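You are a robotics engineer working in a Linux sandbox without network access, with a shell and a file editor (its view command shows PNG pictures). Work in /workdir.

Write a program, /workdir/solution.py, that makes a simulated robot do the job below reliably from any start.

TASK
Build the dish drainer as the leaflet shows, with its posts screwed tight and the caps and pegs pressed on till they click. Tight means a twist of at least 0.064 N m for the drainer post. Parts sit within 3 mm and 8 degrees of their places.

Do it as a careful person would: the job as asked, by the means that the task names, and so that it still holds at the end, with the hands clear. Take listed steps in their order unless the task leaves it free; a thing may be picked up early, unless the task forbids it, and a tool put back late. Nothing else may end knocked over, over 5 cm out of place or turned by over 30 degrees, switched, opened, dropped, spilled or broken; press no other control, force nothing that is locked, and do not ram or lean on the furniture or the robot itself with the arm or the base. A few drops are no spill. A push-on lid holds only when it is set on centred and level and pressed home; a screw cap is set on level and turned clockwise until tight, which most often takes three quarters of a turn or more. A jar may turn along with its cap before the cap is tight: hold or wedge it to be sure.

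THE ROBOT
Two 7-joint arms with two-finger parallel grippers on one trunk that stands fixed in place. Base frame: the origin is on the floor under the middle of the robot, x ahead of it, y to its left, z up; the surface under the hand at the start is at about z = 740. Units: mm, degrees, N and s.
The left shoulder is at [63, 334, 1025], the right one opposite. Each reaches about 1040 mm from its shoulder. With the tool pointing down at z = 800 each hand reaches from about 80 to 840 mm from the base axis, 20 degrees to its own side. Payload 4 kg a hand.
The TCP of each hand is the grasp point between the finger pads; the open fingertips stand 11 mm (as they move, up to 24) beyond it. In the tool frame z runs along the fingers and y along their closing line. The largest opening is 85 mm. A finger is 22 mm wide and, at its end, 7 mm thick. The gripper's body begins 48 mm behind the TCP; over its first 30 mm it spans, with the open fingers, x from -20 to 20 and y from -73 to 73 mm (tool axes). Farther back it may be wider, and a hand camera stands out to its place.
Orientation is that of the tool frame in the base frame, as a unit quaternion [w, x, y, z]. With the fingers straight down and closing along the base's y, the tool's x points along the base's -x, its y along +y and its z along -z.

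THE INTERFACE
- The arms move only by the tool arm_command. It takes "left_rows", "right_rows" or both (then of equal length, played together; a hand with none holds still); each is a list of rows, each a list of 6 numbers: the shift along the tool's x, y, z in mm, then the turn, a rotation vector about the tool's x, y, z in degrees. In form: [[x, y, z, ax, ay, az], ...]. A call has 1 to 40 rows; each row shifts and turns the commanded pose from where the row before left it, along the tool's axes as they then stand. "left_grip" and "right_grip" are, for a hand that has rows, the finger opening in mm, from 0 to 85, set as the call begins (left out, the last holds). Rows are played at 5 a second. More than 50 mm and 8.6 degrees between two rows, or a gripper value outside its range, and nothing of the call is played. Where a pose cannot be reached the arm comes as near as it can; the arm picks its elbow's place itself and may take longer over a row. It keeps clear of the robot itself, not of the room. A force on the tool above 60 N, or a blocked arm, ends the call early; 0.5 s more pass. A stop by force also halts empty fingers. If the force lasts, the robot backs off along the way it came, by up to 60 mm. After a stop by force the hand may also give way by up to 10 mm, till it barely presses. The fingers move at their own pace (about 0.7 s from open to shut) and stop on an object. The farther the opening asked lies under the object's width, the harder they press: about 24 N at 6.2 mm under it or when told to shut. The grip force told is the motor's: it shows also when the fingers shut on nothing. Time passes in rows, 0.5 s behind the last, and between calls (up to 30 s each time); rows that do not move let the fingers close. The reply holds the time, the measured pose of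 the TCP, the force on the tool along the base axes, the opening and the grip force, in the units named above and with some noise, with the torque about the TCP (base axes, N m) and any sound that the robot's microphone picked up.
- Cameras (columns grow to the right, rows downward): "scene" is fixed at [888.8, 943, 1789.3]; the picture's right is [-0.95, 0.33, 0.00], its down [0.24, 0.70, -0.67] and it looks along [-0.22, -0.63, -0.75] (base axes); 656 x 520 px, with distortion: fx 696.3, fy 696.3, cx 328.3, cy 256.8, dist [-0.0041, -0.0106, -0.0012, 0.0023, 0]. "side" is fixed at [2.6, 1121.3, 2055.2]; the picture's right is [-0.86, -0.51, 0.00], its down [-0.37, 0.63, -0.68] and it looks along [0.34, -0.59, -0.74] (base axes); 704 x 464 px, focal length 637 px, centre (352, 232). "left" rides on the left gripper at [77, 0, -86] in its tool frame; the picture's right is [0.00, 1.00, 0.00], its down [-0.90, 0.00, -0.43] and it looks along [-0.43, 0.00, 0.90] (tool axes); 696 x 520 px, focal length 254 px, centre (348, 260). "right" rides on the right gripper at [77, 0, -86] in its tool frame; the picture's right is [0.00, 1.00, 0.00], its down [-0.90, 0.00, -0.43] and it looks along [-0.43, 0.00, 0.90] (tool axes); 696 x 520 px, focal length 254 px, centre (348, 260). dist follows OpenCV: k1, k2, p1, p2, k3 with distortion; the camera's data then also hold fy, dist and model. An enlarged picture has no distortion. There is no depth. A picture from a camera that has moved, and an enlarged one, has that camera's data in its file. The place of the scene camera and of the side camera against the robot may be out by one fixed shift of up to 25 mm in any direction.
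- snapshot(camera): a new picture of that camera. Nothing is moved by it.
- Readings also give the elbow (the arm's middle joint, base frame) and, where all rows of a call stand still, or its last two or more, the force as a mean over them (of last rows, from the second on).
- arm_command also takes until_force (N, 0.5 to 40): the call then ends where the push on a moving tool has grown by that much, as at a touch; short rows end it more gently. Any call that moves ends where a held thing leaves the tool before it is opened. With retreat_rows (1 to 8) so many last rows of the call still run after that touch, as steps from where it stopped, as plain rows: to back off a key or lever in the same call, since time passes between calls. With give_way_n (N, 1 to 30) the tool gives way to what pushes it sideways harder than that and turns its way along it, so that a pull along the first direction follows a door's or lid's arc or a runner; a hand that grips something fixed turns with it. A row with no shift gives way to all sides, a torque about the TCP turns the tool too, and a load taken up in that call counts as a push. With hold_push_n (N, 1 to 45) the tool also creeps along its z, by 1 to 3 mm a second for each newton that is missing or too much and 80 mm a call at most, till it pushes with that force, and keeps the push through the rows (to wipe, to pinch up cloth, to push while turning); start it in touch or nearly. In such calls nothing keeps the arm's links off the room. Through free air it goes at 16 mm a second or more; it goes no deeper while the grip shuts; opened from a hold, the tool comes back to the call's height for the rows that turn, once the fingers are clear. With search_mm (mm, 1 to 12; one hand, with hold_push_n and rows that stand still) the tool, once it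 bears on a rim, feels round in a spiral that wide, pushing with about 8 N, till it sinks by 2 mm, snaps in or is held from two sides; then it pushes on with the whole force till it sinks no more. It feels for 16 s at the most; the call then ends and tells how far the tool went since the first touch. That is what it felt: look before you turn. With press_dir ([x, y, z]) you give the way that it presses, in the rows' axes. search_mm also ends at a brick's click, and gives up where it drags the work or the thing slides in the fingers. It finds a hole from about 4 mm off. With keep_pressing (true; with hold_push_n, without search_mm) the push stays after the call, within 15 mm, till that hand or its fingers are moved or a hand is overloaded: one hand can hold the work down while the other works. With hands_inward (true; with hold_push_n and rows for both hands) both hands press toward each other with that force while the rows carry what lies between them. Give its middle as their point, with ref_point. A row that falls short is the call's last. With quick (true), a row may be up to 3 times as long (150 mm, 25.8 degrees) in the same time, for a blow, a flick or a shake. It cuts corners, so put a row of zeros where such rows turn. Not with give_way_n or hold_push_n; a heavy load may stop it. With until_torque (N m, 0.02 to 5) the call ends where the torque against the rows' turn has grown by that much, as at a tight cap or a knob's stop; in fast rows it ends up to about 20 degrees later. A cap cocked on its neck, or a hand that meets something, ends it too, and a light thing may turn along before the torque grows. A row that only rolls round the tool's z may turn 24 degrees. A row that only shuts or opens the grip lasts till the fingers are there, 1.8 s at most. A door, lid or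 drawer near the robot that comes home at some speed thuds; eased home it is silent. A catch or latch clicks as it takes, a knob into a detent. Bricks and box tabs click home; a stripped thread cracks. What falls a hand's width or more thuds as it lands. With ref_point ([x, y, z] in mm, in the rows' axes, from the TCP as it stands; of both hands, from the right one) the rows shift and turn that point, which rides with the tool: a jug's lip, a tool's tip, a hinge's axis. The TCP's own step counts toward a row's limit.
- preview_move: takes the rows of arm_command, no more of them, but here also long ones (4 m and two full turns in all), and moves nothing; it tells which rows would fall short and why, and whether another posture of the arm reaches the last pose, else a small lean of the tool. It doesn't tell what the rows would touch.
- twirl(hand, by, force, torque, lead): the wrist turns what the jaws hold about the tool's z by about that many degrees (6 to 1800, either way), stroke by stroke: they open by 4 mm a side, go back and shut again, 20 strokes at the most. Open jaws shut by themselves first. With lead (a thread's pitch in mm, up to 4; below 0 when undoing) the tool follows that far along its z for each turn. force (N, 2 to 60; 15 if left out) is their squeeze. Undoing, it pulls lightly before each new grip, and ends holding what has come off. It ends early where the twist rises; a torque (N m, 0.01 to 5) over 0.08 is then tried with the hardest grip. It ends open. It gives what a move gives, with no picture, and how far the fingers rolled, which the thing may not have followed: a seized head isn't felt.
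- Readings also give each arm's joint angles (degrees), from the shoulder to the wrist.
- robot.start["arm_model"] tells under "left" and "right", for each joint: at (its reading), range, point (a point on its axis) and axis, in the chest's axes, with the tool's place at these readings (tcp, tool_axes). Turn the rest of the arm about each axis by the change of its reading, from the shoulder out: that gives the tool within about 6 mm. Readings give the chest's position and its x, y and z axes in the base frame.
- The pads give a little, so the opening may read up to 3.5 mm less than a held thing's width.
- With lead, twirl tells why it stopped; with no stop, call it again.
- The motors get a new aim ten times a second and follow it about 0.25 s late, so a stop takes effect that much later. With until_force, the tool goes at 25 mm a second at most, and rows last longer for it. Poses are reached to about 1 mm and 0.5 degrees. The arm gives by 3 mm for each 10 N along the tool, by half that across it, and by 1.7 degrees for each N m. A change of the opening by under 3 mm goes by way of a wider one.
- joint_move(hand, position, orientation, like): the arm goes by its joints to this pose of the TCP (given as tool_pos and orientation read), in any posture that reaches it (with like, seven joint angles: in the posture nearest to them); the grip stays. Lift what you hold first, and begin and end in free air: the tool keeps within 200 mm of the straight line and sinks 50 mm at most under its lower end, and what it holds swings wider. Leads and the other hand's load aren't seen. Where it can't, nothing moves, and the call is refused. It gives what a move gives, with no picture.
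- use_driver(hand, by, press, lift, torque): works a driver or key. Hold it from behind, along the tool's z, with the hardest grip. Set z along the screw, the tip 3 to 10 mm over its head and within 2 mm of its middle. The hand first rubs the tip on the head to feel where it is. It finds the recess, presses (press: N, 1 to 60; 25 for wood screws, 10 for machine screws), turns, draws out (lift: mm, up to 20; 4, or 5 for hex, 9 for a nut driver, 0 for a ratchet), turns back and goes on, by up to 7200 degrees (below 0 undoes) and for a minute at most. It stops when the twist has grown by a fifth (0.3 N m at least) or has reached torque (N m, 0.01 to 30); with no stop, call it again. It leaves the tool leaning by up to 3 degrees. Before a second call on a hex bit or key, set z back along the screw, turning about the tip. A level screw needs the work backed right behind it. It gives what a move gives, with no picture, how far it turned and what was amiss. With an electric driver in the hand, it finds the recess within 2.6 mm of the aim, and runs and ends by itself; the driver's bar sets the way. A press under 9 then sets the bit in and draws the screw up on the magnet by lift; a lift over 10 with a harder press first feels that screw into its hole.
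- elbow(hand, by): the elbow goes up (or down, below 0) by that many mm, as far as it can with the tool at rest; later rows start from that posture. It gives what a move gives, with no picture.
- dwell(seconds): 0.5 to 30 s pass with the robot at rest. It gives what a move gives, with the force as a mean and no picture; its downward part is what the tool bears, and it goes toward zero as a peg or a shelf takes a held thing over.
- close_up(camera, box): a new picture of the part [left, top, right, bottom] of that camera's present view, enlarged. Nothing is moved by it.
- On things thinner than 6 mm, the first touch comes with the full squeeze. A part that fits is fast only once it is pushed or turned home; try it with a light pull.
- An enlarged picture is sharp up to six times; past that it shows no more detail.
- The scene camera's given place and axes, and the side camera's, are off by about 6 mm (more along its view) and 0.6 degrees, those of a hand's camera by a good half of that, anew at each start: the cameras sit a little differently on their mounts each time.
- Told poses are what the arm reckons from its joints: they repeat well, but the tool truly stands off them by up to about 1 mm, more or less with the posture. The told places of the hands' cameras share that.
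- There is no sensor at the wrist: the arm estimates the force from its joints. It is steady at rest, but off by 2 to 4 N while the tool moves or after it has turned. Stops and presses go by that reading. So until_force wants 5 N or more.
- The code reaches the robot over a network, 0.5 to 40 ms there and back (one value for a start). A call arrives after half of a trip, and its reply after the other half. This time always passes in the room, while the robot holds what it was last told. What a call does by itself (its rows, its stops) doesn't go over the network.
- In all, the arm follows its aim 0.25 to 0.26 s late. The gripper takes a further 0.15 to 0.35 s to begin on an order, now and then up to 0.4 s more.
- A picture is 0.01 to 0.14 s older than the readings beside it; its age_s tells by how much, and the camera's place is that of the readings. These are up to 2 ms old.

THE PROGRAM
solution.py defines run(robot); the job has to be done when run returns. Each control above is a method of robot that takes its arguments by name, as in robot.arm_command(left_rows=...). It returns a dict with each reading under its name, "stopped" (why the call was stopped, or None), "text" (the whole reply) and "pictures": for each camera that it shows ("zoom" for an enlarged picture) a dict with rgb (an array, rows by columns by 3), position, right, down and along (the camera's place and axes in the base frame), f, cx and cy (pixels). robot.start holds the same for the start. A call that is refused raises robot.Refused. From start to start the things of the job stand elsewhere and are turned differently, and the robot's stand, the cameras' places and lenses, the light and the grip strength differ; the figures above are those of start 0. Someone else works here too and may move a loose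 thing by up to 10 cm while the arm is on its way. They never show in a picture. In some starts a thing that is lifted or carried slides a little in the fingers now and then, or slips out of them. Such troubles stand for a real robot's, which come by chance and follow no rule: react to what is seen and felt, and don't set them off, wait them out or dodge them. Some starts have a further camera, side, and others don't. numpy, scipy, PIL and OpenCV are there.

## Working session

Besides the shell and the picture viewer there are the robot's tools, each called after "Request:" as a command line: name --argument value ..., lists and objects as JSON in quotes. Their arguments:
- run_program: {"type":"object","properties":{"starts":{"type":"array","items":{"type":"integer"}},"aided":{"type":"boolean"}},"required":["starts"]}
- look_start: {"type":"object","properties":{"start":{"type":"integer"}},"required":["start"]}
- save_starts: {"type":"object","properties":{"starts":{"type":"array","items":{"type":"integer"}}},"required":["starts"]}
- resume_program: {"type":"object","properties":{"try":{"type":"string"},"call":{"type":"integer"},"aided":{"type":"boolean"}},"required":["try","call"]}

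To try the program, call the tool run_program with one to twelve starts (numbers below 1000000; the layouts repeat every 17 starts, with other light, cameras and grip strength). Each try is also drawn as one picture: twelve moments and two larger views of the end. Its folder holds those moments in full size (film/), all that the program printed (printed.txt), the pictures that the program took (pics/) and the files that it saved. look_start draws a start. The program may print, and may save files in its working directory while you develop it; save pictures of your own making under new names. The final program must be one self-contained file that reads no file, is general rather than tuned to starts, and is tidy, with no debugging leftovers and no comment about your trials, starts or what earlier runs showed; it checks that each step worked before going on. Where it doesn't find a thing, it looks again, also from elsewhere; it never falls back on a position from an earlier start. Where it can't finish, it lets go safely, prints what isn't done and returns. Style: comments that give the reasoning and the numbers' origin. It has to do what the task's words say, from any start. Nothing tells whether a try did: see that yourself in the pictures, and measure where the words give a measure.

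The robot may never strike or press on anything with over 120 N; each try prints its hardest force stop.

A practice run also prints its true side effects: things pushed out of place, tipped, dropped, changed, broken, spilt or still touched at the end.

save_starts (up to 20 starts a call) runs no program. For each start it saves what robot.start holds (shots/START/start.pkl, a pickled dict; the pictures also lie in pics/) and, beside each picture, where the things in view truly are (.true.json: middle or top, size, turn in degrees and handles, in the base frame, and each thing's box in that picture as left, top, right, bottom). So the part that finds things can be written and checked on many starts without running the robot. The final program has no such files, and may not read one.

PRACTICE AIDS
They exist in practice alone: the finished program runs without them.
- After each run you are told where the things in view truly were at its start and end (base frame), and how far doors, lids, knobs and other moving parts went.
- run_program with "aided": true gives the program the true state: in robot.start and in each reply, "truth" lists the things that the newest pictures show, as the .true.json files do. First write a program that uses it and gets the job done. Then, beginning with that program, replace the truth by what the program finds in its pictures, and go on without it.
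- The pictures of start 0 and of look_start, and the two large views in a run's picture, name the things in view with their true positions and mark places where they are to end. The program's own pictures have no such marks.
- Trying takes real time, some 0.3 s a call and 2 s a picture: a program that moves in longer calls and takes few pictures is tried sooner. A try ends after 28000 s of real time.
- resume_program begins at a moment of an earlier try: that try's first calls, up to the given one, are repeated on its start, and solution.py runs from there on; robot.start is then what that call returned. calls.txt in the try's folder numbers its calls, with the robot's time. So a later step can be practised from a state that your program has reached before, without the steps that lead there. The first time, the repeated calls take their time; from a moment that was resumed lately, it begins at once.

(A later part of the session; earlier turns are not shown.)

```bash
cd /workdir; ls; ls runs | tail -20; wc -l src/*.py; cat build.sh
```

```text
build.sh
dev
mk.sh
pics
runs
shots
solution.py
src
start0
tmp
018_start41
018_start44
018_start45
018_start48
018_start6
022_start44
023_start44
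024_start44
025_start1003
025_start1015
025_start1016
025_start1017
025_start1031
025_start1037
025_start1042
025_start52
025_start55
025_start58
025_start61
025_start67
   242 src/a_shapes.py
   508 src/b_vision.py
   508 src/c_plan.py
   167 src/d_arms.py
   431 src/e_bench.py
   504 src/f_job.py
  2360 total
#!/bin/bash
# ./build.sh            final program
# ./build.sh '{"stop":3}'   dev build with that config (stop, resume, drop{name:[k]}, height, aside, goon, omit)
cd /workdir; cat src/[a-f]_*.py > solution.py
if [ -n "$1" ]; then printf '\n\nCFG = %s\n' "$1" >> solution.py; cat dev/hooks.py >> solution.py; fi
python3 -m py_compile solution.py && rm -rf __pycache__
```

```bash
cd /workdir; cat src/a_shapes.py src/b_vision.py
```

```text
"""Builds the dish drainer in the leaflet's order: hoops, posts, shelf, caps, pegs, cup.

Every part has a small model of convex pieces. The models are fitted to the edges in the
hand cameras' pictures and drawn into a height map, against which grasps and paths are
checked. Each part is looked at again before the grasp, in the hand, and on its place.
Units are mm, degrees, N and s; a pose is a 4 x 4 matrix in the robot's base frame.
"""
import contextlib
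import functools
import itertools
from collections import namedtuple

import cv2
import numpy as np
from scipy.ndimage import grey_closing, maximum_filter1d
from scipy.optimize import least_squares
from scipy.spatial import ConvexHull
from scipy.spatial.distance import cdist
from scipy.spatial.transform import Rotation, Slerp

UP = np.array([0.0, 0.0, 1.0])
HANDS = ("left", "right")
TABLE = 740.0
BOARD, TRAY_FLOOR, WALL = TABLE + 8, TABLE + 12, 3000
# What a fallen part may lie on: table, board, tray, hoop rack, rail, and the fitted shelf.
LEVELS = TABLE + np.array([0, 8, 12, 22, 27, 132])


# ---------------------------------------------------------------------------- poses

def pose(shift=(0, 0, 0), turn=(0, 0, 0)):
    """The pose (or stack of poses) of a shift and a rotation vector."""
    shift, turn = np.broadcast_arrays(np.asarray(shift, float), np.asarray(turn, float))
    result = np.zeros(shift.shape[:-1] + (4, 4))
    matrices = Rotation.from_rotvec(np.radians(turn).reshape(-1, 3)).as_matrix()
    result[..., :3, :3] = matrices.reshape(shift.shape + (3,))
    result[..., :3, 3] = shift
    result[..., 3, 3] = 1
    return result


def spin(degrees):
    return pose(turn=np.multiply.outer(degrees, UP))


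def raised(T, height):
    return pose(np.multiply.outer(height, UP)) @ T


def inverse(T):
    return np.linalg.inv(T)


def moved(T, points):
    """Points (n x 3) carried by a pose, or by each of a stack of poses."""
    return np.asarray(points, float) @ np.swapaxes(T[..., :3, :3], -1, -2) + T[..., None, :3, 3]


def combined(*stacks):
    """Every product of one pose from each stack."""
    return functools.reduce(lambda A, B: (A[:, None] @ B).reshape(-1, 4, 4), stacks)


def turn_of(T):
    return Rotation.from_matrix(T[..., :3, :3]).as_rotvec(degrees=True)


def lean_of(T):
    """The angle between a pose's z axis and the vertical."""
    return np.degrees(np.arccos(np.clip(T[..., 2, 2], -1, 1)))


def yaw_of(T):
    return np.degrees(np.arctan2(T[..., 1, 0], T[..., 0, 0]))


def levelled(T):
    return pose(T[:3, 3]) @ spin(yaw_of(T))


def norm(v):
    return np.linalg.norm(v, axis=-1)


def wrapped(degrees):
    return (degrees + 180) % 360 - 180


def apart(A, B):
    """The distance and the angle between two poses."""
    return norm(A[..., :3, 3] - B[..., :3, 3]), norm(turn_of(inverse(A) @ B))


def angle_between(a, b):
    return np.degrees(np.arccos(np.clip((a * b).sum(-1) / (norm(a) * norm(b) + 1e-9), -1, 1)))


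# ---------------------------------------------------------------------------- models

def block(x, y, z):
    return np.array(list(itertools.product(x, y, z)), float)


def turned(*profile):
    """A convex body of revolution about z, from (radius, height) pairs."""
    a = np.linspace(0, 2 * np.pi, 32, endpoint=False)
    return np.concatenate([np.c_[r * np.cos(a), r * np.sin(a), 0 * a + z] for r, z in profile])


def wire(path, radius):
    """The pieces of a round wire along a path in the xz plane."""
    pieces = []
    for (x0, z0), (x1, z1) in zip(path, path[1:]):
        along = pose((x0, 0, z0), (0, np.degrees(np.arctan2(x1 - x0, z1 - z0)), 0))
        pieces.append(moved(along, turned((radius, 0), (radius, np.hypot(x1 - x0, z1 - z0)))))
    return pieces


class Shape:
    """A kind of thing. Its origin is the middle of its underside, with z up as assembled.

    solids:  convex pieces that take up room
    marks:   (colour, convex piece) pairs whose outlines show in a picture
    screens: pieces that may hide the marks
    cores:   points that have the thing's colour from every side; gaps: points that lack it
    rests:   (rotation vector, yaw period) of each way in which it can stand or lie on a table
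    """

    def __init__(self, name, colour, solids, cores=(), rests=(), marks=None, screens=(), gaps=()):
        self.name, self.colour, self.solids, self.screens = name, colour, solids, screens
        self.marks = [(colour, piece) for piece in solids] if marks is None else marks
        self.cores, self.gaps = np.reshape(cores, (-1, 3)), np.reshape(gaps, (-1, 3))
        self.vertices = np.concatenate(solids)
        self.middle = (self.vertices.min(0) + self.vertices.max(0)) / 2
        self.radius = norm(self.vertices - self.middle).max()
        self.faces = [np.unique(ConvexHull(piece).equations.round(5), axis=0) for piece in solids]
        self.rests = [(self.set_down(pose(turn=turn), 0), period) for turn, period in rests]

    def set_down(self, T, support):
        return raised(T, support - moved(T, self.vertices)[:, 2].min())

    def centre(self, T):
        return moved(T, [self.middle])[..., 0, :]

    def pieces(self, T):
        return [moved(T, piece) for piece in self.solids]


def on_axis(*heights):
    return [(0, 0, z) for z in heights]


# All sizes below were measured in close-ups of the parts, from several sides.
HOLES = [(-138 + 31 * k, y, 27.3) for k in range(5) for y in (-45, 45)]
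STUDS = [(x, y, 26.5) for x in (138, 40) for y in (-88, 88)]
# The tray's edges are rounded; this is the piece that has the same outline.
TRAY = np.r_[block((-159.6, 159.6), (-109.6, 109.6), (3.3,)),
             block((-160.3, 160.3), (-110.3, 110.3), (18.5,))]
HOLE_MARKS = [("dark", turned((3, 0)) + hole) for hole in HOLES]
TRAY_WALLS = ([block((-160, 160), (105 * s, 110 * s), (0, 20)) for s in (-1, 1)]
              + [block((155 * s, 160 * s), (-110, 110), (0, 20)) for s in (-1, 1)])
BASE = Shape(
    "base", "dark",
    [block((-160, 160), (-110, 110), (0, 12))] + TRAY_WALLS
    + [block((-151, 0), (37 * s, 53 * s), (0, 27.3)) for s in (-1, 1)]
    + [turned((9.5, 0), (9.5, 17), (3, 26.5)) + (x, y, 0) for x, y, _ in STUDS],
    HOLES, [((0, 0, 0), 360)], HOLE_MARKS + [("plain", TRAY)],
    gaps=[(x + 12, y, z) for x, y, z in HOLES] + [(x, 0.75 * y, z) for x, y, z in HOLES[::3]])
HOLES_ALONE = Shape("holes", "dark", [TRAY], marks=HOLE_MARKS)

HOOP_HALF = [(45, 0), (45, 15), (45, 64), (42.7, 71.2), (38, 76), (30.5, 78.5)]
HOOP_WIRE = wire(HOOP_HALF + [(-x, z) for x, z in HOOP_HALF[::-1]], 2.85)
# The lowest 15 mm of the legs are mostly hidden in a rail, so they are no marks.
HOOP = Shape(
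    "hoop", "dark", HOOP_WIRE,
    [(x, 0, 78.5) for x in (0, -15, 15, -30, 30)]
    + [(x, 0, z) for x in (-45, 45) for z in (25, 43, 61)],
    [((0, 0, 0), 180), ((90, 0, 0), 360)], [("dark", piece) for piece in HOOP_WIRE[1:-1]])
# Above a rail and well under the bar, the legs stand where their holes are, however it leans.
HOOP_ANKLES = [turned((2.85, 16), (2.85, 34)) + (x, 0, 0) for x in (-45, 45)]

POST_PIN = turned((4, 110), (4, 126), (2.5, 128))
POST_BODY = turned((7, 0), (7, 110))
POST = Shape("post", "dark", [POST_BODY, POST_PIN], on_axis(60, 10, 35, 85, 105),
             [((0, 0, 0), 0), ((0, 90, 0), 360)], [("dark", POST_BODY)], [POST_PIN])

CAP = Shape("cap", "pink", [turned((9, 0), (9.8, 4), (9.8, 13.2), (8.5, 18.2), (4.8, 21.8))],
            on_axis(10, 4, 16) + [(5, 0, 10), (-5, 0, 10), (0, 5, 10), (0, -5, 10)],
            [((0, 0, 0), 0), ((0, 90, 0), 360)])

PEG = Shape("peg", "dark",
            [turned((9.4, 0), (9.4, 12), (6, 16)), turned((6.1, 16), (6.1, 65.2), (4.5, 70.7))],
            on_axis(35, 6, 20, 50, 62), [((0, 0, 0), 0), ((0, 87, 0), 360)])

CUP = Shape("cup", "pink", [turned((23, 0), (27, 61)), turned((30, 61), (30, 65)),
                            turned((27.2, 65), (27.2, 86))],
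            on_axis(43, 8, 78) + [(x, y, 43) for x in (-14, 14) for y in (-14, 14)],
            [((0, 0, 0), 0), ((0, 85, 0), 360), ((180, 0, 0), 0)])

SLOTS = [block((x - 1.83, x + 1.83), (y - 14.85, y + 14.85), (4,))
         for x in (-39.5, 39.5, -48.5, 48.5) for y in (-17.55, 17.55, -52.55, 52.55)]
LIPS = [block((61 * s, 64 * s), (-67, 67), (4, 22)) for s in (-1, 1)]
PLATE = block((-64, 64), (-103, 103), (0, 4))
SHELF = Shape("shelf", "dark",
              [PLATE] + LIPS + [turned((4, 4), (4, 14)) + (0, y, 0) for y in (-63, 63)],
              [slot.mean(0) + (0, y, 0) for slot in SLOTS for y in (-9, 9)],
              [((0, 0, 0), 180)], [("dark", slot) for slot in SLOTS], LIPS,
              [(x, y, 4) for x in (-33, 33) for y in (-50, -35, 35, 50)]
              + [(x, y, 4) for x in (-42, 42) for y in (-75, 75)])

# An A3 sheet that leans back on its stand and faces the robot, to within 30 degrees.
LEAN = pose(turn=(0, 30, 0))
LEAFLET = Shape(
    "leaflet", "plain", [moved(LEAN, block((0, 2), (-210, 210), (0, 297)))],
    moved(LEAN, [(0, y, z) for z in (12, 70, 140) for y in (0, -100, 100, -198, 198)]),
    [((0, 0, -30), 60)],
    gaps=np.r_[moved(LEAN, [(0, y, z) for z in (12, 70, 140) for y in (-222, 222)]),
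               [(-10, y, 0) for y in range(-200, 201, 50)]])


def finger_reach(opening):
    """How far the fingertips stand beyond the TCP: they swing on links 57 mm long."""
    return 24 - 0.95 * (57 - np.sqrt(57 ** 2 - (opening / 2 - 5) ** 2))


def gripper_pieces(opening):
    """The fingers, and the rest of the hand, as convex pieces in the tool frame."""
    tip, pad = finger_reach(opening), opening / 2
    fingers, body = [], []
    for s in (-1, 1):
        fingers += [block((-11, 11), (s * pad, s * (pad + 7)), (tip - 6.5, tip)),
                    block((-11, 11), (s * pad, s * (pad + 13.5)), (tip - 38, tip - 6.5))]
        knuckle = block((-14, 14), (s * (pad + 4), s * (pad + 31)), (tip - 46,))
        body += [np.r_[block((-11, 11), (s * pad, s * (pad + 15)), (tip - 28,)), knuckle],
                 np.r_[knuckle, block((-20, 20), (s * 10, s * 73), (-80, -68))]]
    body += [block((-20, 20), (-42, 42), (-102, -52)),
             block((-56, -34), (-25, 25), (-124, -86)),
             turned((44, -100), (48, -330))]
    return fingers, body


CAMERA_PIECES = [block((40, 100), (-16, 16), (-120, -83)), block((36, 80), (-48, 48), (-175, -138))]


# ---------------------------------------------------------------------------- pictures

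# The hand camera in the tool frame, as the robot's description gives it.
CAMERA = pose((76.9, 0, -86), (0, -25.5, 0)) @ spin(90)
FOCAL, PICTURE = 254.2, np.array([696, 520])
COLOURS = ("dark", "pink", "plain")
# For each, the least step across an edge that stands out from shading, as a share of the
# brightness there.
LEAST_STEP = np.array([0.14, 0.22, 0.04])

# A grid on the table, wider than both arms reach.
CELL, CORNER, GRID = 2.0, np.array([60.0, -860.0]), (560, 860)


def cell_of(points):
    index = np.rint((np.asarray(points)[..., :2] - CORNER) / CELL).astype(int)
    return np.clip(index[..., 0], 0, GRID[0] - 1), np.clip(index[..., 1], 0, GRID[1] - 1)


def widened(image, margin):
    size = 2 * int(margin / CELL) + 1
    return cv2.dilate(image, cv2.getStructuringElement(cv2.MORPH_ELLIPSE, (size, size)))


def around(point, radius):
    area = np.zeros(GRID, np.uint8)
    i, j = cell_of(point)
    return cv2.circle(area, (int(j), int(i)), int(radius / CELL), 1, -1)


def distance_to(mask):
    return CELL * cv2.distanceTransform((mask == 0).astype(np.uint8), cv2.DIST_L2, 5)


class View:
    """One picture of a hand camera. `lens` holds that camera's mounting error and white."""

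    def __init__(self, picture, lens, told, opening):
        self.lens, self.told = lens, told
        self.focal = picture["f"]
        self.centre = np.array([picture["cx"], picture["cy"]]) - 0.5
        self.rgb = picture["rgb"]
        self.size = np.array(self.rgb.shape[1::-1])
        light, red, warm = self.layers()
        # Toward the inside of a dark, a pink and a grey thing, one of these layers rises. Green
        # counts as bright, which sets the table's shade apart from the gloss on a black part.
        self.signs = np.dstack([2.5 * np.minimum(red, 0) - light,
                                (red - warm / 2) / (light + 12), red])
        self.hand_pieces = [moved(told @ inverse(CAMERA), piece)
                            for piece in sum(gripper_pieces(opening), [])[:-2]]

    @property
    def fingers(self):
        return self.cover(self.hand_pieces, 1 + self.focal / 100)

    @property
    def eye(self):
        return self.told @ self.lens.error

    def project(self, points, eye=None):
        eye = self.eye if eye is None else eye
        local = (points - eye[:3, 3]) @ eye[:3, :3]
        return self.centre + self.focal * local[..., :2] / np.maximum(local[..., 2:], 5)

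    def scale(self, points):
        """Pixels per mm at these points."""
        return self.focal / np.maximum((points - self.eye[:3, 3]) @ self.eye[:3, 2], 5)

    def cover(self, pieces, margin=0):
        """A mask of what these pieces cover in the picture."""
        mask = np.zeros(self.rgb.shape[:2], np.uint8)
        for piece in pieces:
            uv = np.clip(self.project(piece), -20000, 20000)
            if (uv.max(0) > 0).all() and (uv.min(0) < self.size).all():
                eighths = np.rint(uv * 8).astype(np.int32)
                cv2.fillConvexPoly(mask, cv2.convexHull(eighths), 1, shift=3)
        return cv2.dilate(mask, np.ones((2 * int(margin) + 1,) * 2)) if margin >= 1 else mask

    def layers(self):
        """Brightness, red less green, and red less blue, smoothed against the grain."""
        rgb = cv2.GaussianBlur(self.rgb.astype(np.float32) / self.lens.white, (0, 0), 0.8)
        return rgb.mean(2), rgb[..., 0] - rgb[..., 1], rgb[..., 0] - rgb[..., 2]

    def sample(self, uv):
        """The three signs at these pixels (rows x columns x 2)."""
        return cv2.remap(self.signs, uv.astype(np.float32), None, cv2.INTER_LINEAR,
                         borderMode=cv2.BORDER_REPLICATE)

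    def share(self, colour):
        """How surely each pixel has this colour, from 0 to 1."""
        light, red, warm = self.layers()
        if colour == "dark":
            # Darker than its surroundings within about 25 mm, so that shade does not count.
            width = 2 * int(self.focal / 25) + 1
            around = cv2.morphologyEx(light, cv2.MORPH_CLOSE, np.ones((width, width)))
            # Shade on the table keeps about 17 grey levels of green; blur and gloss lend a thin
            # black thing up to 10.
            neutral = (red < 0.5 * light + 5) & (red > -11)
            value = np.where(neutral, (0.82 - (light + 3) / (around + 3)) / 0.25, 0)
        elif colour == "pink":
            value = (red / (light + 7) - 0.45) / 0.3
        elif colour == "table":
            # In greenish light the robot's black stand has the same hue, but only 5 levels of it.
            value = np.minimum((-red / (light + 7) - 0.06) / 0.06, (-red - 5) / 4)
        elif colour == "board":
< truncated lines 350-467 >
...n / 12)
    step, strength = edge_strength(view, line, uv - half * normals, uv + half * normals)
    rows = np.arange(len(uv))
    best = (step * (1 - 0.4 * (offsets / span) ** 2))[:, 1:-1].argmax(1) + 1
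    before, peak, after = step[rows, best - 1], step[rows, best], step[rows, best + 1]
    fine = np.clip(0.5 * (before - after) / np.minimum(before - 2 * peak + after, -1e-6), -2, 2)
    edges = uv[rows, best] + (fine * span / 12)[:, None] * line.normals
    return edges, (strength[rows, best] > 1) & (np.abs(fine) < 2)


def fit(shape, guess, views, spread, axes=None, known=()):
    """The pose near `guess` at which the model's outlines lie on the pictures' edges.

    `spread` tells how far the guess may be off: three shifts and three turns about the
    thing's middle, along `axes` (the base's if left out).
    """
    spread = np.array(spread, float)
    frame = pose(shape.centre(guess))
    if axes is not None:
        frame[:3, :3] = axes[:3, :3]
    local = inverse(frame) @ guess

    def at(change):
        return frame @ pose(change[..., :3], change[..., 3:]) @ local

    def outlines(change):
        lines = [(view, outline(shape, at(change), view, known)) for view in views]
        return [(view, line) for view, line in lines if len(line.points) > 3]

    # First a coarse draw from the spread, as edges alone would settle on a neighbour.
    change, draw = np.zeros(6), np.random.default_rng(0).normal(size=(700, 6))
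    draw[0] = 0
    for share, band in ((1, 2.5), (0.4, 1.8), (0.15, 1.2)) if spread[:3].max() > 1 else ():
        trials = change + draw * spread * share
        poses, score, count = at(trials), 0, 1
        for view, line in outlines(change):
            line = Outline(*(column[::1 + len(line.points) // 70] for column in line))
            uv = view.project(moved(poses, line.points)).swapaxes(0, 1)
            across = max(1.5, band * view.scale(frame[:3, 3])) * line.normals[:, None]
            strength = edge_strength(view, line, uv - across, uv + across)[1]
            score, count = score + np.clip(strength, -1, 3).sum(0), count + len(uv)
        change = trials[np.argmax(score / count - 0.01 * ((trials / spread) ** 2).sum(1))]

    # Then Gauss-Newton on the edges. A seventh unknown lets the outline swell or shrink.
    state, prior = np.r_[change, 0], np.r_[spread, 0.2] ** -2.0
    nudges = np.r_[np.zeros((1, 6)), np.eye(6) * 0.01]
    for reach in (3, 2, 1.2, 1.2):
        matched = [(view, line, *find_edges(view, line, at(state[:6]), reach))
                   for view, line in outlines(state[:6])]
        for _ in range(3):
            normal, pull, near = np.diag(prior), -prior * state, []
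            for view, line, edges, found in matched:
                world = moved(at(state[:6] + nudges), line.points)
                scale = view.scale(world[0])
                miss = ((view.project(world) - edges) * line.normals).sum(2) / scale
                slope = np.c_[(miss[1:] - miss[0]).T / 0.01, np.ones(len(edges))]
                miss, noise = miss[0] + state[6], np.hypot(0.2, 0.4 / scale)
                # A view's points share its errors, so together they weigh as 30 at most.
                weight = found * min(1, 30 / (found.sum() + 1)) / noise ** 2
                weight = weight / (1 + (miss / (noise * reach)) ** 2)
                normal, pull = normal + slope.T * weight @ slope, pull - slope.T @ (weight * miss)
                near.extend(found / (1 + (miss / (0.5 + 0.9 / scale)) ** 4))
            state = state + np.linalg.solve(normal, pull)
    return Fit(at(state[:6]), sum(near) / max(len(near), 1), len(near), sum(near))


def candidates(shape, evidence, rests, supports, area, most):
    """The likeliest poses, by how many of the shape's cores have its colour."""
    found = []
    for (rest, period), support in itertools.product(rests, supports):
        cores = moved(raised(rest, support), np.r_[shape.cores, shape.gaps])
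        anchor = cores[0] * (1, 1, 0)
        first = evidence.at(cores[0, 2]) * area
        rows, columns = np.nonzero(first > 0.45)
        keep = np.argsort(-first[rows, columns], kind="stable")[:6000]
        spots = CORNER + CELL * np.c_[rows[keep], columns[keep]]
        # Yaw steps that move the farthest core by 3 mm.
        steps = int(np.radians(period) * norm((cores - anchor)[:, :2]).max() / 3) + 1
        yaws = np.arange(steps) * period / steps
        offsets = moved(spin(yaws), cores - anchor)
        score = sum(evidence.at(core[2])[cell_of(spots[:, None] + offsets[:, k, :2])]
                    * (1 if k < len(shape.cores) else -1)
                    for k, core in enumerate(cores)) / len(shape.cores)
        taken = []
        for k in np.argsort(-score.max(1)):
            if score[k].max() < 0.35 or len(taken) == most:
                break
            if all(norm(spots[k] - spot) > 12 for spot in taken):
                taken.append(spots[k])
                place = pose((*spots[k], support)) @ spin(yaws[score[k].argmax()])
                found.append((score[k].max(), place @ pose(-anchor) @ rest))
    return [T for _, T in sorted(found, key=lambda entry: -entry[0])]


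def is_borne(shape, T, heights):
    """Whether a part at this pose touches the ground, as far as a guess and a map can tell."""
    points = moved(T, np.r_[shape.vertices, shape.cores])
    return (points[:, 2] - heights[cell_of(points)]).min() < 12


def tumbled(shape, evidence, area, heights):
    """The likeliest poses at any tilt that touch the ground, whose heights are given.

    The line through the shape's first cores is sought first, and then the turn about it."""
    levels = np.arange(TABLE + 2, TABLE + 200, 4)
    space = np.array([evidence.at(level) * area for level in levels]).ravel()
    strides = np.array([GRID[1], 1, GRID[0] * GRID[1]])

    def mean_at(spots, offsets):
        steps = np.rint(offsets / (CELL, CELL, 4)).astype(int) @ strides
        return sum(space.take(spots[:, None] + steps[..., k], mode="clip")
                   for k in range(steps.shape[-1])) / steps.shape[-1]

    # A frame at the first core, with z along the line. Steps of 6 degrees miss by 3 mm at most.
    along = (shape.cores[1] - shape.cores[0]) / norm(shape.cores[1] - shape.cores[0])
    frame = inverse(pose(shape.cores[0], 90 * np.cross(UP, along)))
    cores, turns = moved(frame, shape.cores), spin(np.arange(0, 360, 3.0))
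    aims = combined(turns[::2], pose(turn=[(0, tilt, 0) for tilt in range(0, 181, 6)]))
    spots = np.flatnonzero(space > 0.5)
    spots = spots[np.argsort(-space[spots], kind="stable")[:6000]]
    scores = mean_at(spots, moved(aims, cores[norm(cores[:, :2]) < 0.1]))
    keep = np.argsort(-scores.max(1))[:1500]
    spots, poses = spots[keep], aims[scores[keep].argmax(1), None] @ turns
    scores = mean_at(spots, moved(poses, cores))
    layers, rows, columns = np.unravel_index(spots, (len(levels), *GRID))
    poses = (pose(np.c_[CORNER + CELL * np.c_[rows, columns], levels[layers]])
             @ poses[np.arange(len(spots)), scores.argmax(1)] @ frame)
    found = []
    for T in poses[np.argsort(-scores.max(1))]:
        if is_borne(shape, T, heights) and all(
                norm(shape.centre(T) - shape.centre(old)) > 12 for old in found):
            found.append(T)
    return found


def slot_poses(view):
    """The shelf's pose at any tilt, from the middles of its slots; a list of one or none.

    Two slots in line on each side fix the plate's plane. The right choice of them, and of the
    slots that they stand for, puts all the other slots on dark bars as well."""
    dark = np.uint8(view.share("dark") > 0.5)
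    rims = cv2.findContours(dark, cv2.RETR_LIST, cv2.CHAIN_APPROX_NONE)[0]
    boxes = [cv2.boxPoints(cv2.minAreaRect(rim)) for rim in rims if len(rim) > 30]
    bars = [(box.mean(0), *sorted(np.diff(box[:3], axis=0), key=norm)) for box in boxes]
    bars = [(middle, along) for middle, across, along in bars if norm(along) > 4 * norm(across)]
    # Slots in line are 1.18 of their length apart.
    links = [np.array([a, b]) for (a, along), (b, _) in itertools.permutations(bars, 2)
             if min(norm(b - a - np.outer((1.18, -1.18), along))) < 0.15 * norm(along)]
    slots = np.array([slot.mean(0) for slot in SLOTS], np.float32)
    pairs = [slots[[a, b], :2] for a, b in np.argwhere(np.abs(cdist(slots, slots) - 35.05) < 0.2)
             if slots[a, 1] < slots[b, 1]]
    middles, best = np.array([middle for middle, _ in bars]), (7, None)
    for one, two in itertools.permutations(links, 2):
        step, across = one[1] - one[0], two[0] - one[0]
        # Seen from above, the plate's x points to the right of its y.
        if (angle_between(step, two[1] - two[0]) < 20
                and np.linalg.det([step, across]) > step @ step):
            for left, right in itertools.product(pairs, pairs):
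                if left[0, 0] < 0 < right[0, 0]:
                    mapping = cv2.getPerspectiveTransform(np.r_[left, right], np.r_[one, two])
                    uv = cv2.perspectiveTransform(slots[None, :, :2], mapping)[0]
                    score = (cdist(uv, middles).min(1) < 0.08 * norm(step)).sum()
                    best = max(best, (score, uv), key=lambda entry: entry[0])
    if best[1] is None:
        return []
    rays = (best[1] - view.centre) / view.focal
    _, turn, shift = cv2.solvePnP(slots, rays, np.eye(3), None)
    T = view.eye @ pose(shift[:, 0], np.degrees(turn[:, 0]))
    # The small drawings on the leaflet look like a shelf far behind and below it.
    return [T] if T[2, 3] > TABLE - 15 else []


def find(shape, views, table, area, known, wanted, heights=None):
    """Up to `wanted` things of this shape in the area, the surest first. They are taken to stand
    on the table or on a board, or, with a map of heights, to have fallen anywhere on that."""
    rests, supports, spread = shape.rests[:1], LEVELS[:2], (2, 2, 1.5, 1.5, 1.5, 3)
    groups, tried, fallen = [views], 3 * wanted + 6, heights is not None
    # The walls, the floor and the robot's stand have dark lines that would pass for a part.
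    backdrop = 1 - widened(1 - table, 14)
    if fallen:
        rests, supports, spread, tried = shape.rests, LEVELS, (3, 3, 3, 5, 5, 4), 10
    if shape is SHELF:
        # It may lie aslant on other things; then the views disagree, and each proposes alone.
        groups, tried = [[view] for view in views], 2 * len(supports)
        supports, spread = supports + 6, (2, 2, 5, 5, 5, 3)
    fits = []
    for group in groups:
        evidence = Evidence(group, shape.colour, known, backdrop)
        guesses = [T for T in candidates(shape, evidence, rests, supports, area, wanted + 5)
                   if not fallen or is_borne(shape, T, heights)][:tried]
        if fallen and shape is SHELF:
            guesses = slot_poses(group[0]) or guesses
        elif fallen:
            guesses += tumbled(shape, evidence, area, heights)[:14]
        for guess in guesses:
            found = fit(shape, guess, group, spread, known=known)
            if len(group) < len(views) and found.agreement > 0.4:
                found = fit(shape, found.pose, views, spread, known=known)
            fits.append(found)
    result = []
    for new in sorted(fits, key=merit, reverse=True):
        if new.agreement > 0.4 and new.count > 12 and all(
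                norm(shape.centre(new.pose) - shape.centre(old.pose)) > 15 for old in result):
            result.append(new)
    return result[:wanted]


def refit_cap(found, views):
    """A cap looks much the same whichever way it stands or lies, so every way is tried."""
    fits, middle = [found], pose(CAP.centre(found.pose))
    for rest, period in CAP.rests:
        for yaw in range(0, max(period, 1), 30):
            guess = middle @ spin(yaw) @ pose(-CAP.centre(rest)) @ rest
            fits.append(fit(CAP, guess, views, (1.5, 1.5, 1.5, 3, 3, 10)))
    return max(fits, key=lambda each: each.agreement)


def pin_end(T, views):
    """The pose of a lying post, end for end if the bright pin shows clearly better there."""
    def contrast(view, end):
        uv = view.project(moved(end, on_axis(114, 118, 122)))
        aside = np.multiply.outer((0, -1, 1), (uv[2] - uv[0])[::-1] * (1, -1))
        pin, left, right = view.sample(uv + aside[:, None]).mean(1) * (0.01, 1, 0)
        return min(norm(pin - left), norm(pin - right))

    def shows_both(view):
        uv = view.project(moved(T, on_axis(-12, 122)))
        return ((uv > 0) & (uv < view.size)).all()

    flipped = T @ pose((0, 0, 110), (0, 180, 0))
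    here, there = (sum(contrast(view, end) for view in views if shows_both(view))
                   for end in (T, flipped))
    return flipped if there > 1.2 * here else T


class Lens:
    """What is learnt about one hand camera: how it sits on its mount, and its colour cast."""

    def __init__(self):
        self.error, self.white = np.eye(4), np.ones(3, np.float32)


def calibrate(sightings):
    """Fits the cameras' mounting errors and the base's pose to the rails' holes.

    `sightings` pairs each view with the base's pose as that view alone shows it.
    """
    lenses = list(dict.fromkeys(view.lens for view, _ in sightings))
    edges = []
    for view, T in sightings:
        line = outline(HOLES_ALONE, T, view)
        uv, found = find_edges(view, line, T, 1.2)
        edges.append((view, line.points[found], line.normals[found], uv[found]))
    start = levelled(sightings[0][1])
    # The unknowns, each in units of its described error: the base (the table's height is known),
    # the holes' seeming size, each camera's mount, and the arm's own error at each view.
    sizes = np.r_[50, 50, 1, 10, 0.5, np.tile([4, 4, 4, 0.4, 0.4, 0.4], len(lenses)),
                  np.tile([0.5, 0.5, 0.5, 0.1, 0.1, 0.1], len(edges))]

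    def unpack(x):
        x = x * sizes
        errors = pose(*x[5:].reshape(-1, 2, 3).swapaxes(0, 1))
        base = pose((*start[:2, 3] + x[:2], TABLE + x[2])) @ spin(yaw_of(start) + x[3])
        return base, x[4], errors

    def misses(x):
        base, swell, errors = unpack(x)
        result = [x]
        for (view, points, normals, uv), slack in zip(edges, errors[len(lenses):]):
            world = moved(base, points)
            seen = view.project(world, view.told @ slack @ errors[lenses.index(view.lens)])
            result.append((((seen - uv) * normals).sum(1) + swell) / 0.6)
        return np.concatenate(result)

    base, _, errors = unpack(least_squares(misses, np.zeros(len(sizes)), method="lm").x)
    for lens, error in zip(lenses, errors):
        lens.error = error
    # The tray is a neutral grey.
    for view, T in sightings:
        uv = view.project(moved(T, block(range(-130, -20, 10), (-15, 0, 15), (10,))))
        columns, rows = np.clip(uv, 0, view.size - 1).astype(int).T
        grey = np.median(view.rgb[rows, columns], 0)
        view.lens.white = np.clip(grey / grey.mean(), 0.85, 1.15).astype(np.float32)
    return base
```

```bash
cd /workdir; sed -n 100,235p src/b_vision.py
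```

```text
            neutral = (red < 0.5 * light + 5) & (red > -11)
            value = np.where(neutral, (0.82 - (light + 3) / (around + 3)) / 0.25, 0)
        elif colour == "pink":
            value = (red / (light + 7) - 0.45) / 0.3
        elif colour == "table":
            # In greenish light the robot's black stand has the same hue, but only 5 levels of it.
            value = np.minimum((-red / (light + 7) - 0.06) / 0.06, (-red - 5) / 4)
        elif colour == "board":
            value = np.where(red < 0.45 * light, (warm / (light + 7) - 0.28) / 0.1, 0)
        else:
            value = 1 - self.share("table") - self.share("board")
        return np.clip(value, 0, 1).astype(np.float32)

    def mapping(self, height):
        """The homography from the table's grid, laid at this height, to the picture."""
        eye = self.eye
        steps = np.c_[(0, CELL, 0), (CELL, 0, 0), np.r_[CORNER, height] - eye[:3, 3]]
        lens = np.array([[self.focal, 0, self.centre[0]], [0, self.focal, self.centre[1]], UP])
        return lens @ eye[:3, :3].T @ steps

    def from_above(self, image, height):
        """The image thrown onto the table's grid at this height, as far as 780 mm from the lens."""
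        mapping = self.mapping(height)
        plane = cv2.warpPerspective(image, mapping, GRID[::-1],
                                    flags=cv2.INTER_LINEAR | cv2.WARP_INVERSE_MAP)
        depth = mapping[2]
        ahead = np.add.outer(np.arange(GRID[0]) * depth[1], np.arange(GRID[1]) * depth[0])
        return plane * (np.abs(ahead + depth[2] - 400) < 380)


class Evidence:
    """How well several views agree that a point in space has a colour.

    With a `backdrop`, an area of the table, only what is seen against that counts."""

    def __init__(self, views, colour, known=(), backdrop=None):
        self.images = []
        for view in views:
            valid = 1 - np.maximum(view.fingers, view.cover(known, 1)).astype(np.float32)
            if backdrop is not None:
                valid *= cv2.warpPerspective(backdrop, view.mapping(TABLE), view.size)
            self.images.append((view, view.share(colour) * valid, valid))
        self.planes = {}

    def at(self, height):
        height = 2 * round(height / 2)
        if height not in self.planes:
            hits = sum(view.from_above(image, height) for view, image, _ in self.images)
            looks = sum(view.from_above(valid, height) for view, _, valid in self.images)
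            self.planes[height] = hits / (looks + 0.2)
        return self.planes[height]


# ---------------------------------------------------------------------------- fitting

Outline = namedtuple("Outline", "points normals colours")
# Of the outline's points, so many are in sight, and so many of those lie on an edge.
Fit = namedtuple("Fit", "pose agreement seen count")


def merit(found):
    """Good agreement over few points may be chance, so the count weighs in."""
    return found.agreement * np.sqrt(found.count)


def trust(shape, found, views):
    """Shadows and the edges of other things can match 0.55 of a part's outline, or 0.75 where
    they lack its colour. So the share of its cores that have the colour counts in too."""
    shares = [cv2.remap(view.share(shape.colour), view.project(moved(found.pose, shape.cores))[None]
                        .astype(np.float32), None, cv2.INTER_LINEAR) for view in views]
    return found.agreement + np.mean(shares) / 3


def is_sure(found):
    """For a fit of the base. One that is off by one hole misses two of the ten holes and half of
    the tray's outline, and so stays under 0.7."""
    return found.agreement > 0.72 and found.count > 60


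def outline(shape, T, view, known=()):
    """Points of the model that lie on its visible outline, with outward normals in the picture."""
    points, normals, colours = [], [], []
    for colour, piece in shape.marks:
        uv = view.project(moved(T, piece))
        order = cv2.convexHull(uv.astype(np.float32), returnPoints=False)[:, 0]
        order = np.r_[order, order[0]]
        sides = np.diff(uv[order], axis=0)
        run = np.r_[0, np.cumsum(norm(sides))]
        count = int(np.clip(run[-1] / (2 + view.focal / 130), 6, 200))
        at = (np.arange(count) + 0.5) * run[-1] / count
        side = sides[np.clip(np.searchsorted(run, at) - 1, 0, len(sides) - 1)]
        points.append(np.stack([np.interp(at, run, piece[order, k]) for k in range(3)], 1))
        normals.append(side[:, ::-1] * (1, -1) / (norm(side)[:, None] + 1e-9))
        colours.append(np.full(count, COLOURS.index(colour)))
    points, normals, colours = map(np.concatenate, (points, normals, colours))
    own = [piece for colour, piece in shape.marks if colour != "plain"] + list(shape.screens)
    hidden = view.cover([moved(T, piece) for piece in own])
    if shape.colour == "pink":
        eye = view.eye[:3, 3]
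        hidden |= view.cover([piece for piece in view.hand_pieces
                              if norm(piece.mean(0) - eye) < norm(shape.centre(T) - eye)], 1)
    else:
        # Black on black shows no edge, or the wrong one, whichever thing is in front.
        hidden |= view.fingers | view.cover(known, 1 + view.focal / 400)
    beside = np.rint(view.project(moved(T, points)) + 2 * normals).astype(int)
    good = ((beside > 3) & (beside < view.size - 4)).all(1)
    good[good] = hidden[beside[good, 1], beside[good, 0]] == 0
    return Outline(points[good], normals[good], colours[good])


def edge_strength(view, line, inside, outside):
    """The step from the outside to the inside, also in units of the least step that counts."""
    inside, outside, colours = view.sample(inside), view.sample(outside), line.colours[:, None]
    step = np.take_along_axis(inside - outside, colours[..., None], 2)[..., 0]
    light = 10 - np.minimum(inside[..., 0], outside[..., 0])
    return step, step / np.where(colours == COLOURS.index("pink"), 1, light) / LEAST_STEP[colours]


def find_edges(view, line, T, reach):
    """For each outline point the sharpest fitting edge within reach, and whether there is one."""
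    world = moved(T, line.points)
    span = np.clip(reach * np.median(view.scale(world)), 2, 30)
    offsets = np.linspace(-span, span, 25)
    normals = line.normals[:, None]
    uv = view.project(world)[:, None] + offsets[:, None] * normals
    half = max(1.3, span / 12)
    step, strength = edge_strength(view, line, uv - half * normals, uv + half * normals)
    rows = np.arange(len(uv))
    best = (step * (1 - 0.4 * (offsets / span) ** 2))[:, 1:-1].argmax(1) + 1
    before, peak, after = step[rows, best - 1], step[rows, best], step[rows, best + 1]
    fine = np.clip(0.5 * (before - after) / np.minimum(before - 2 * peak + after, -1e-6), -2, 2)
    edges = uv[rows, best] + (fine * span / 12)[:, None] * line.normals
    return edges, (strength[rows, best] > 1) & (np.abs(fine) < 2)


def fit(shape, guess, views, spread, axes=None, known=()):
```

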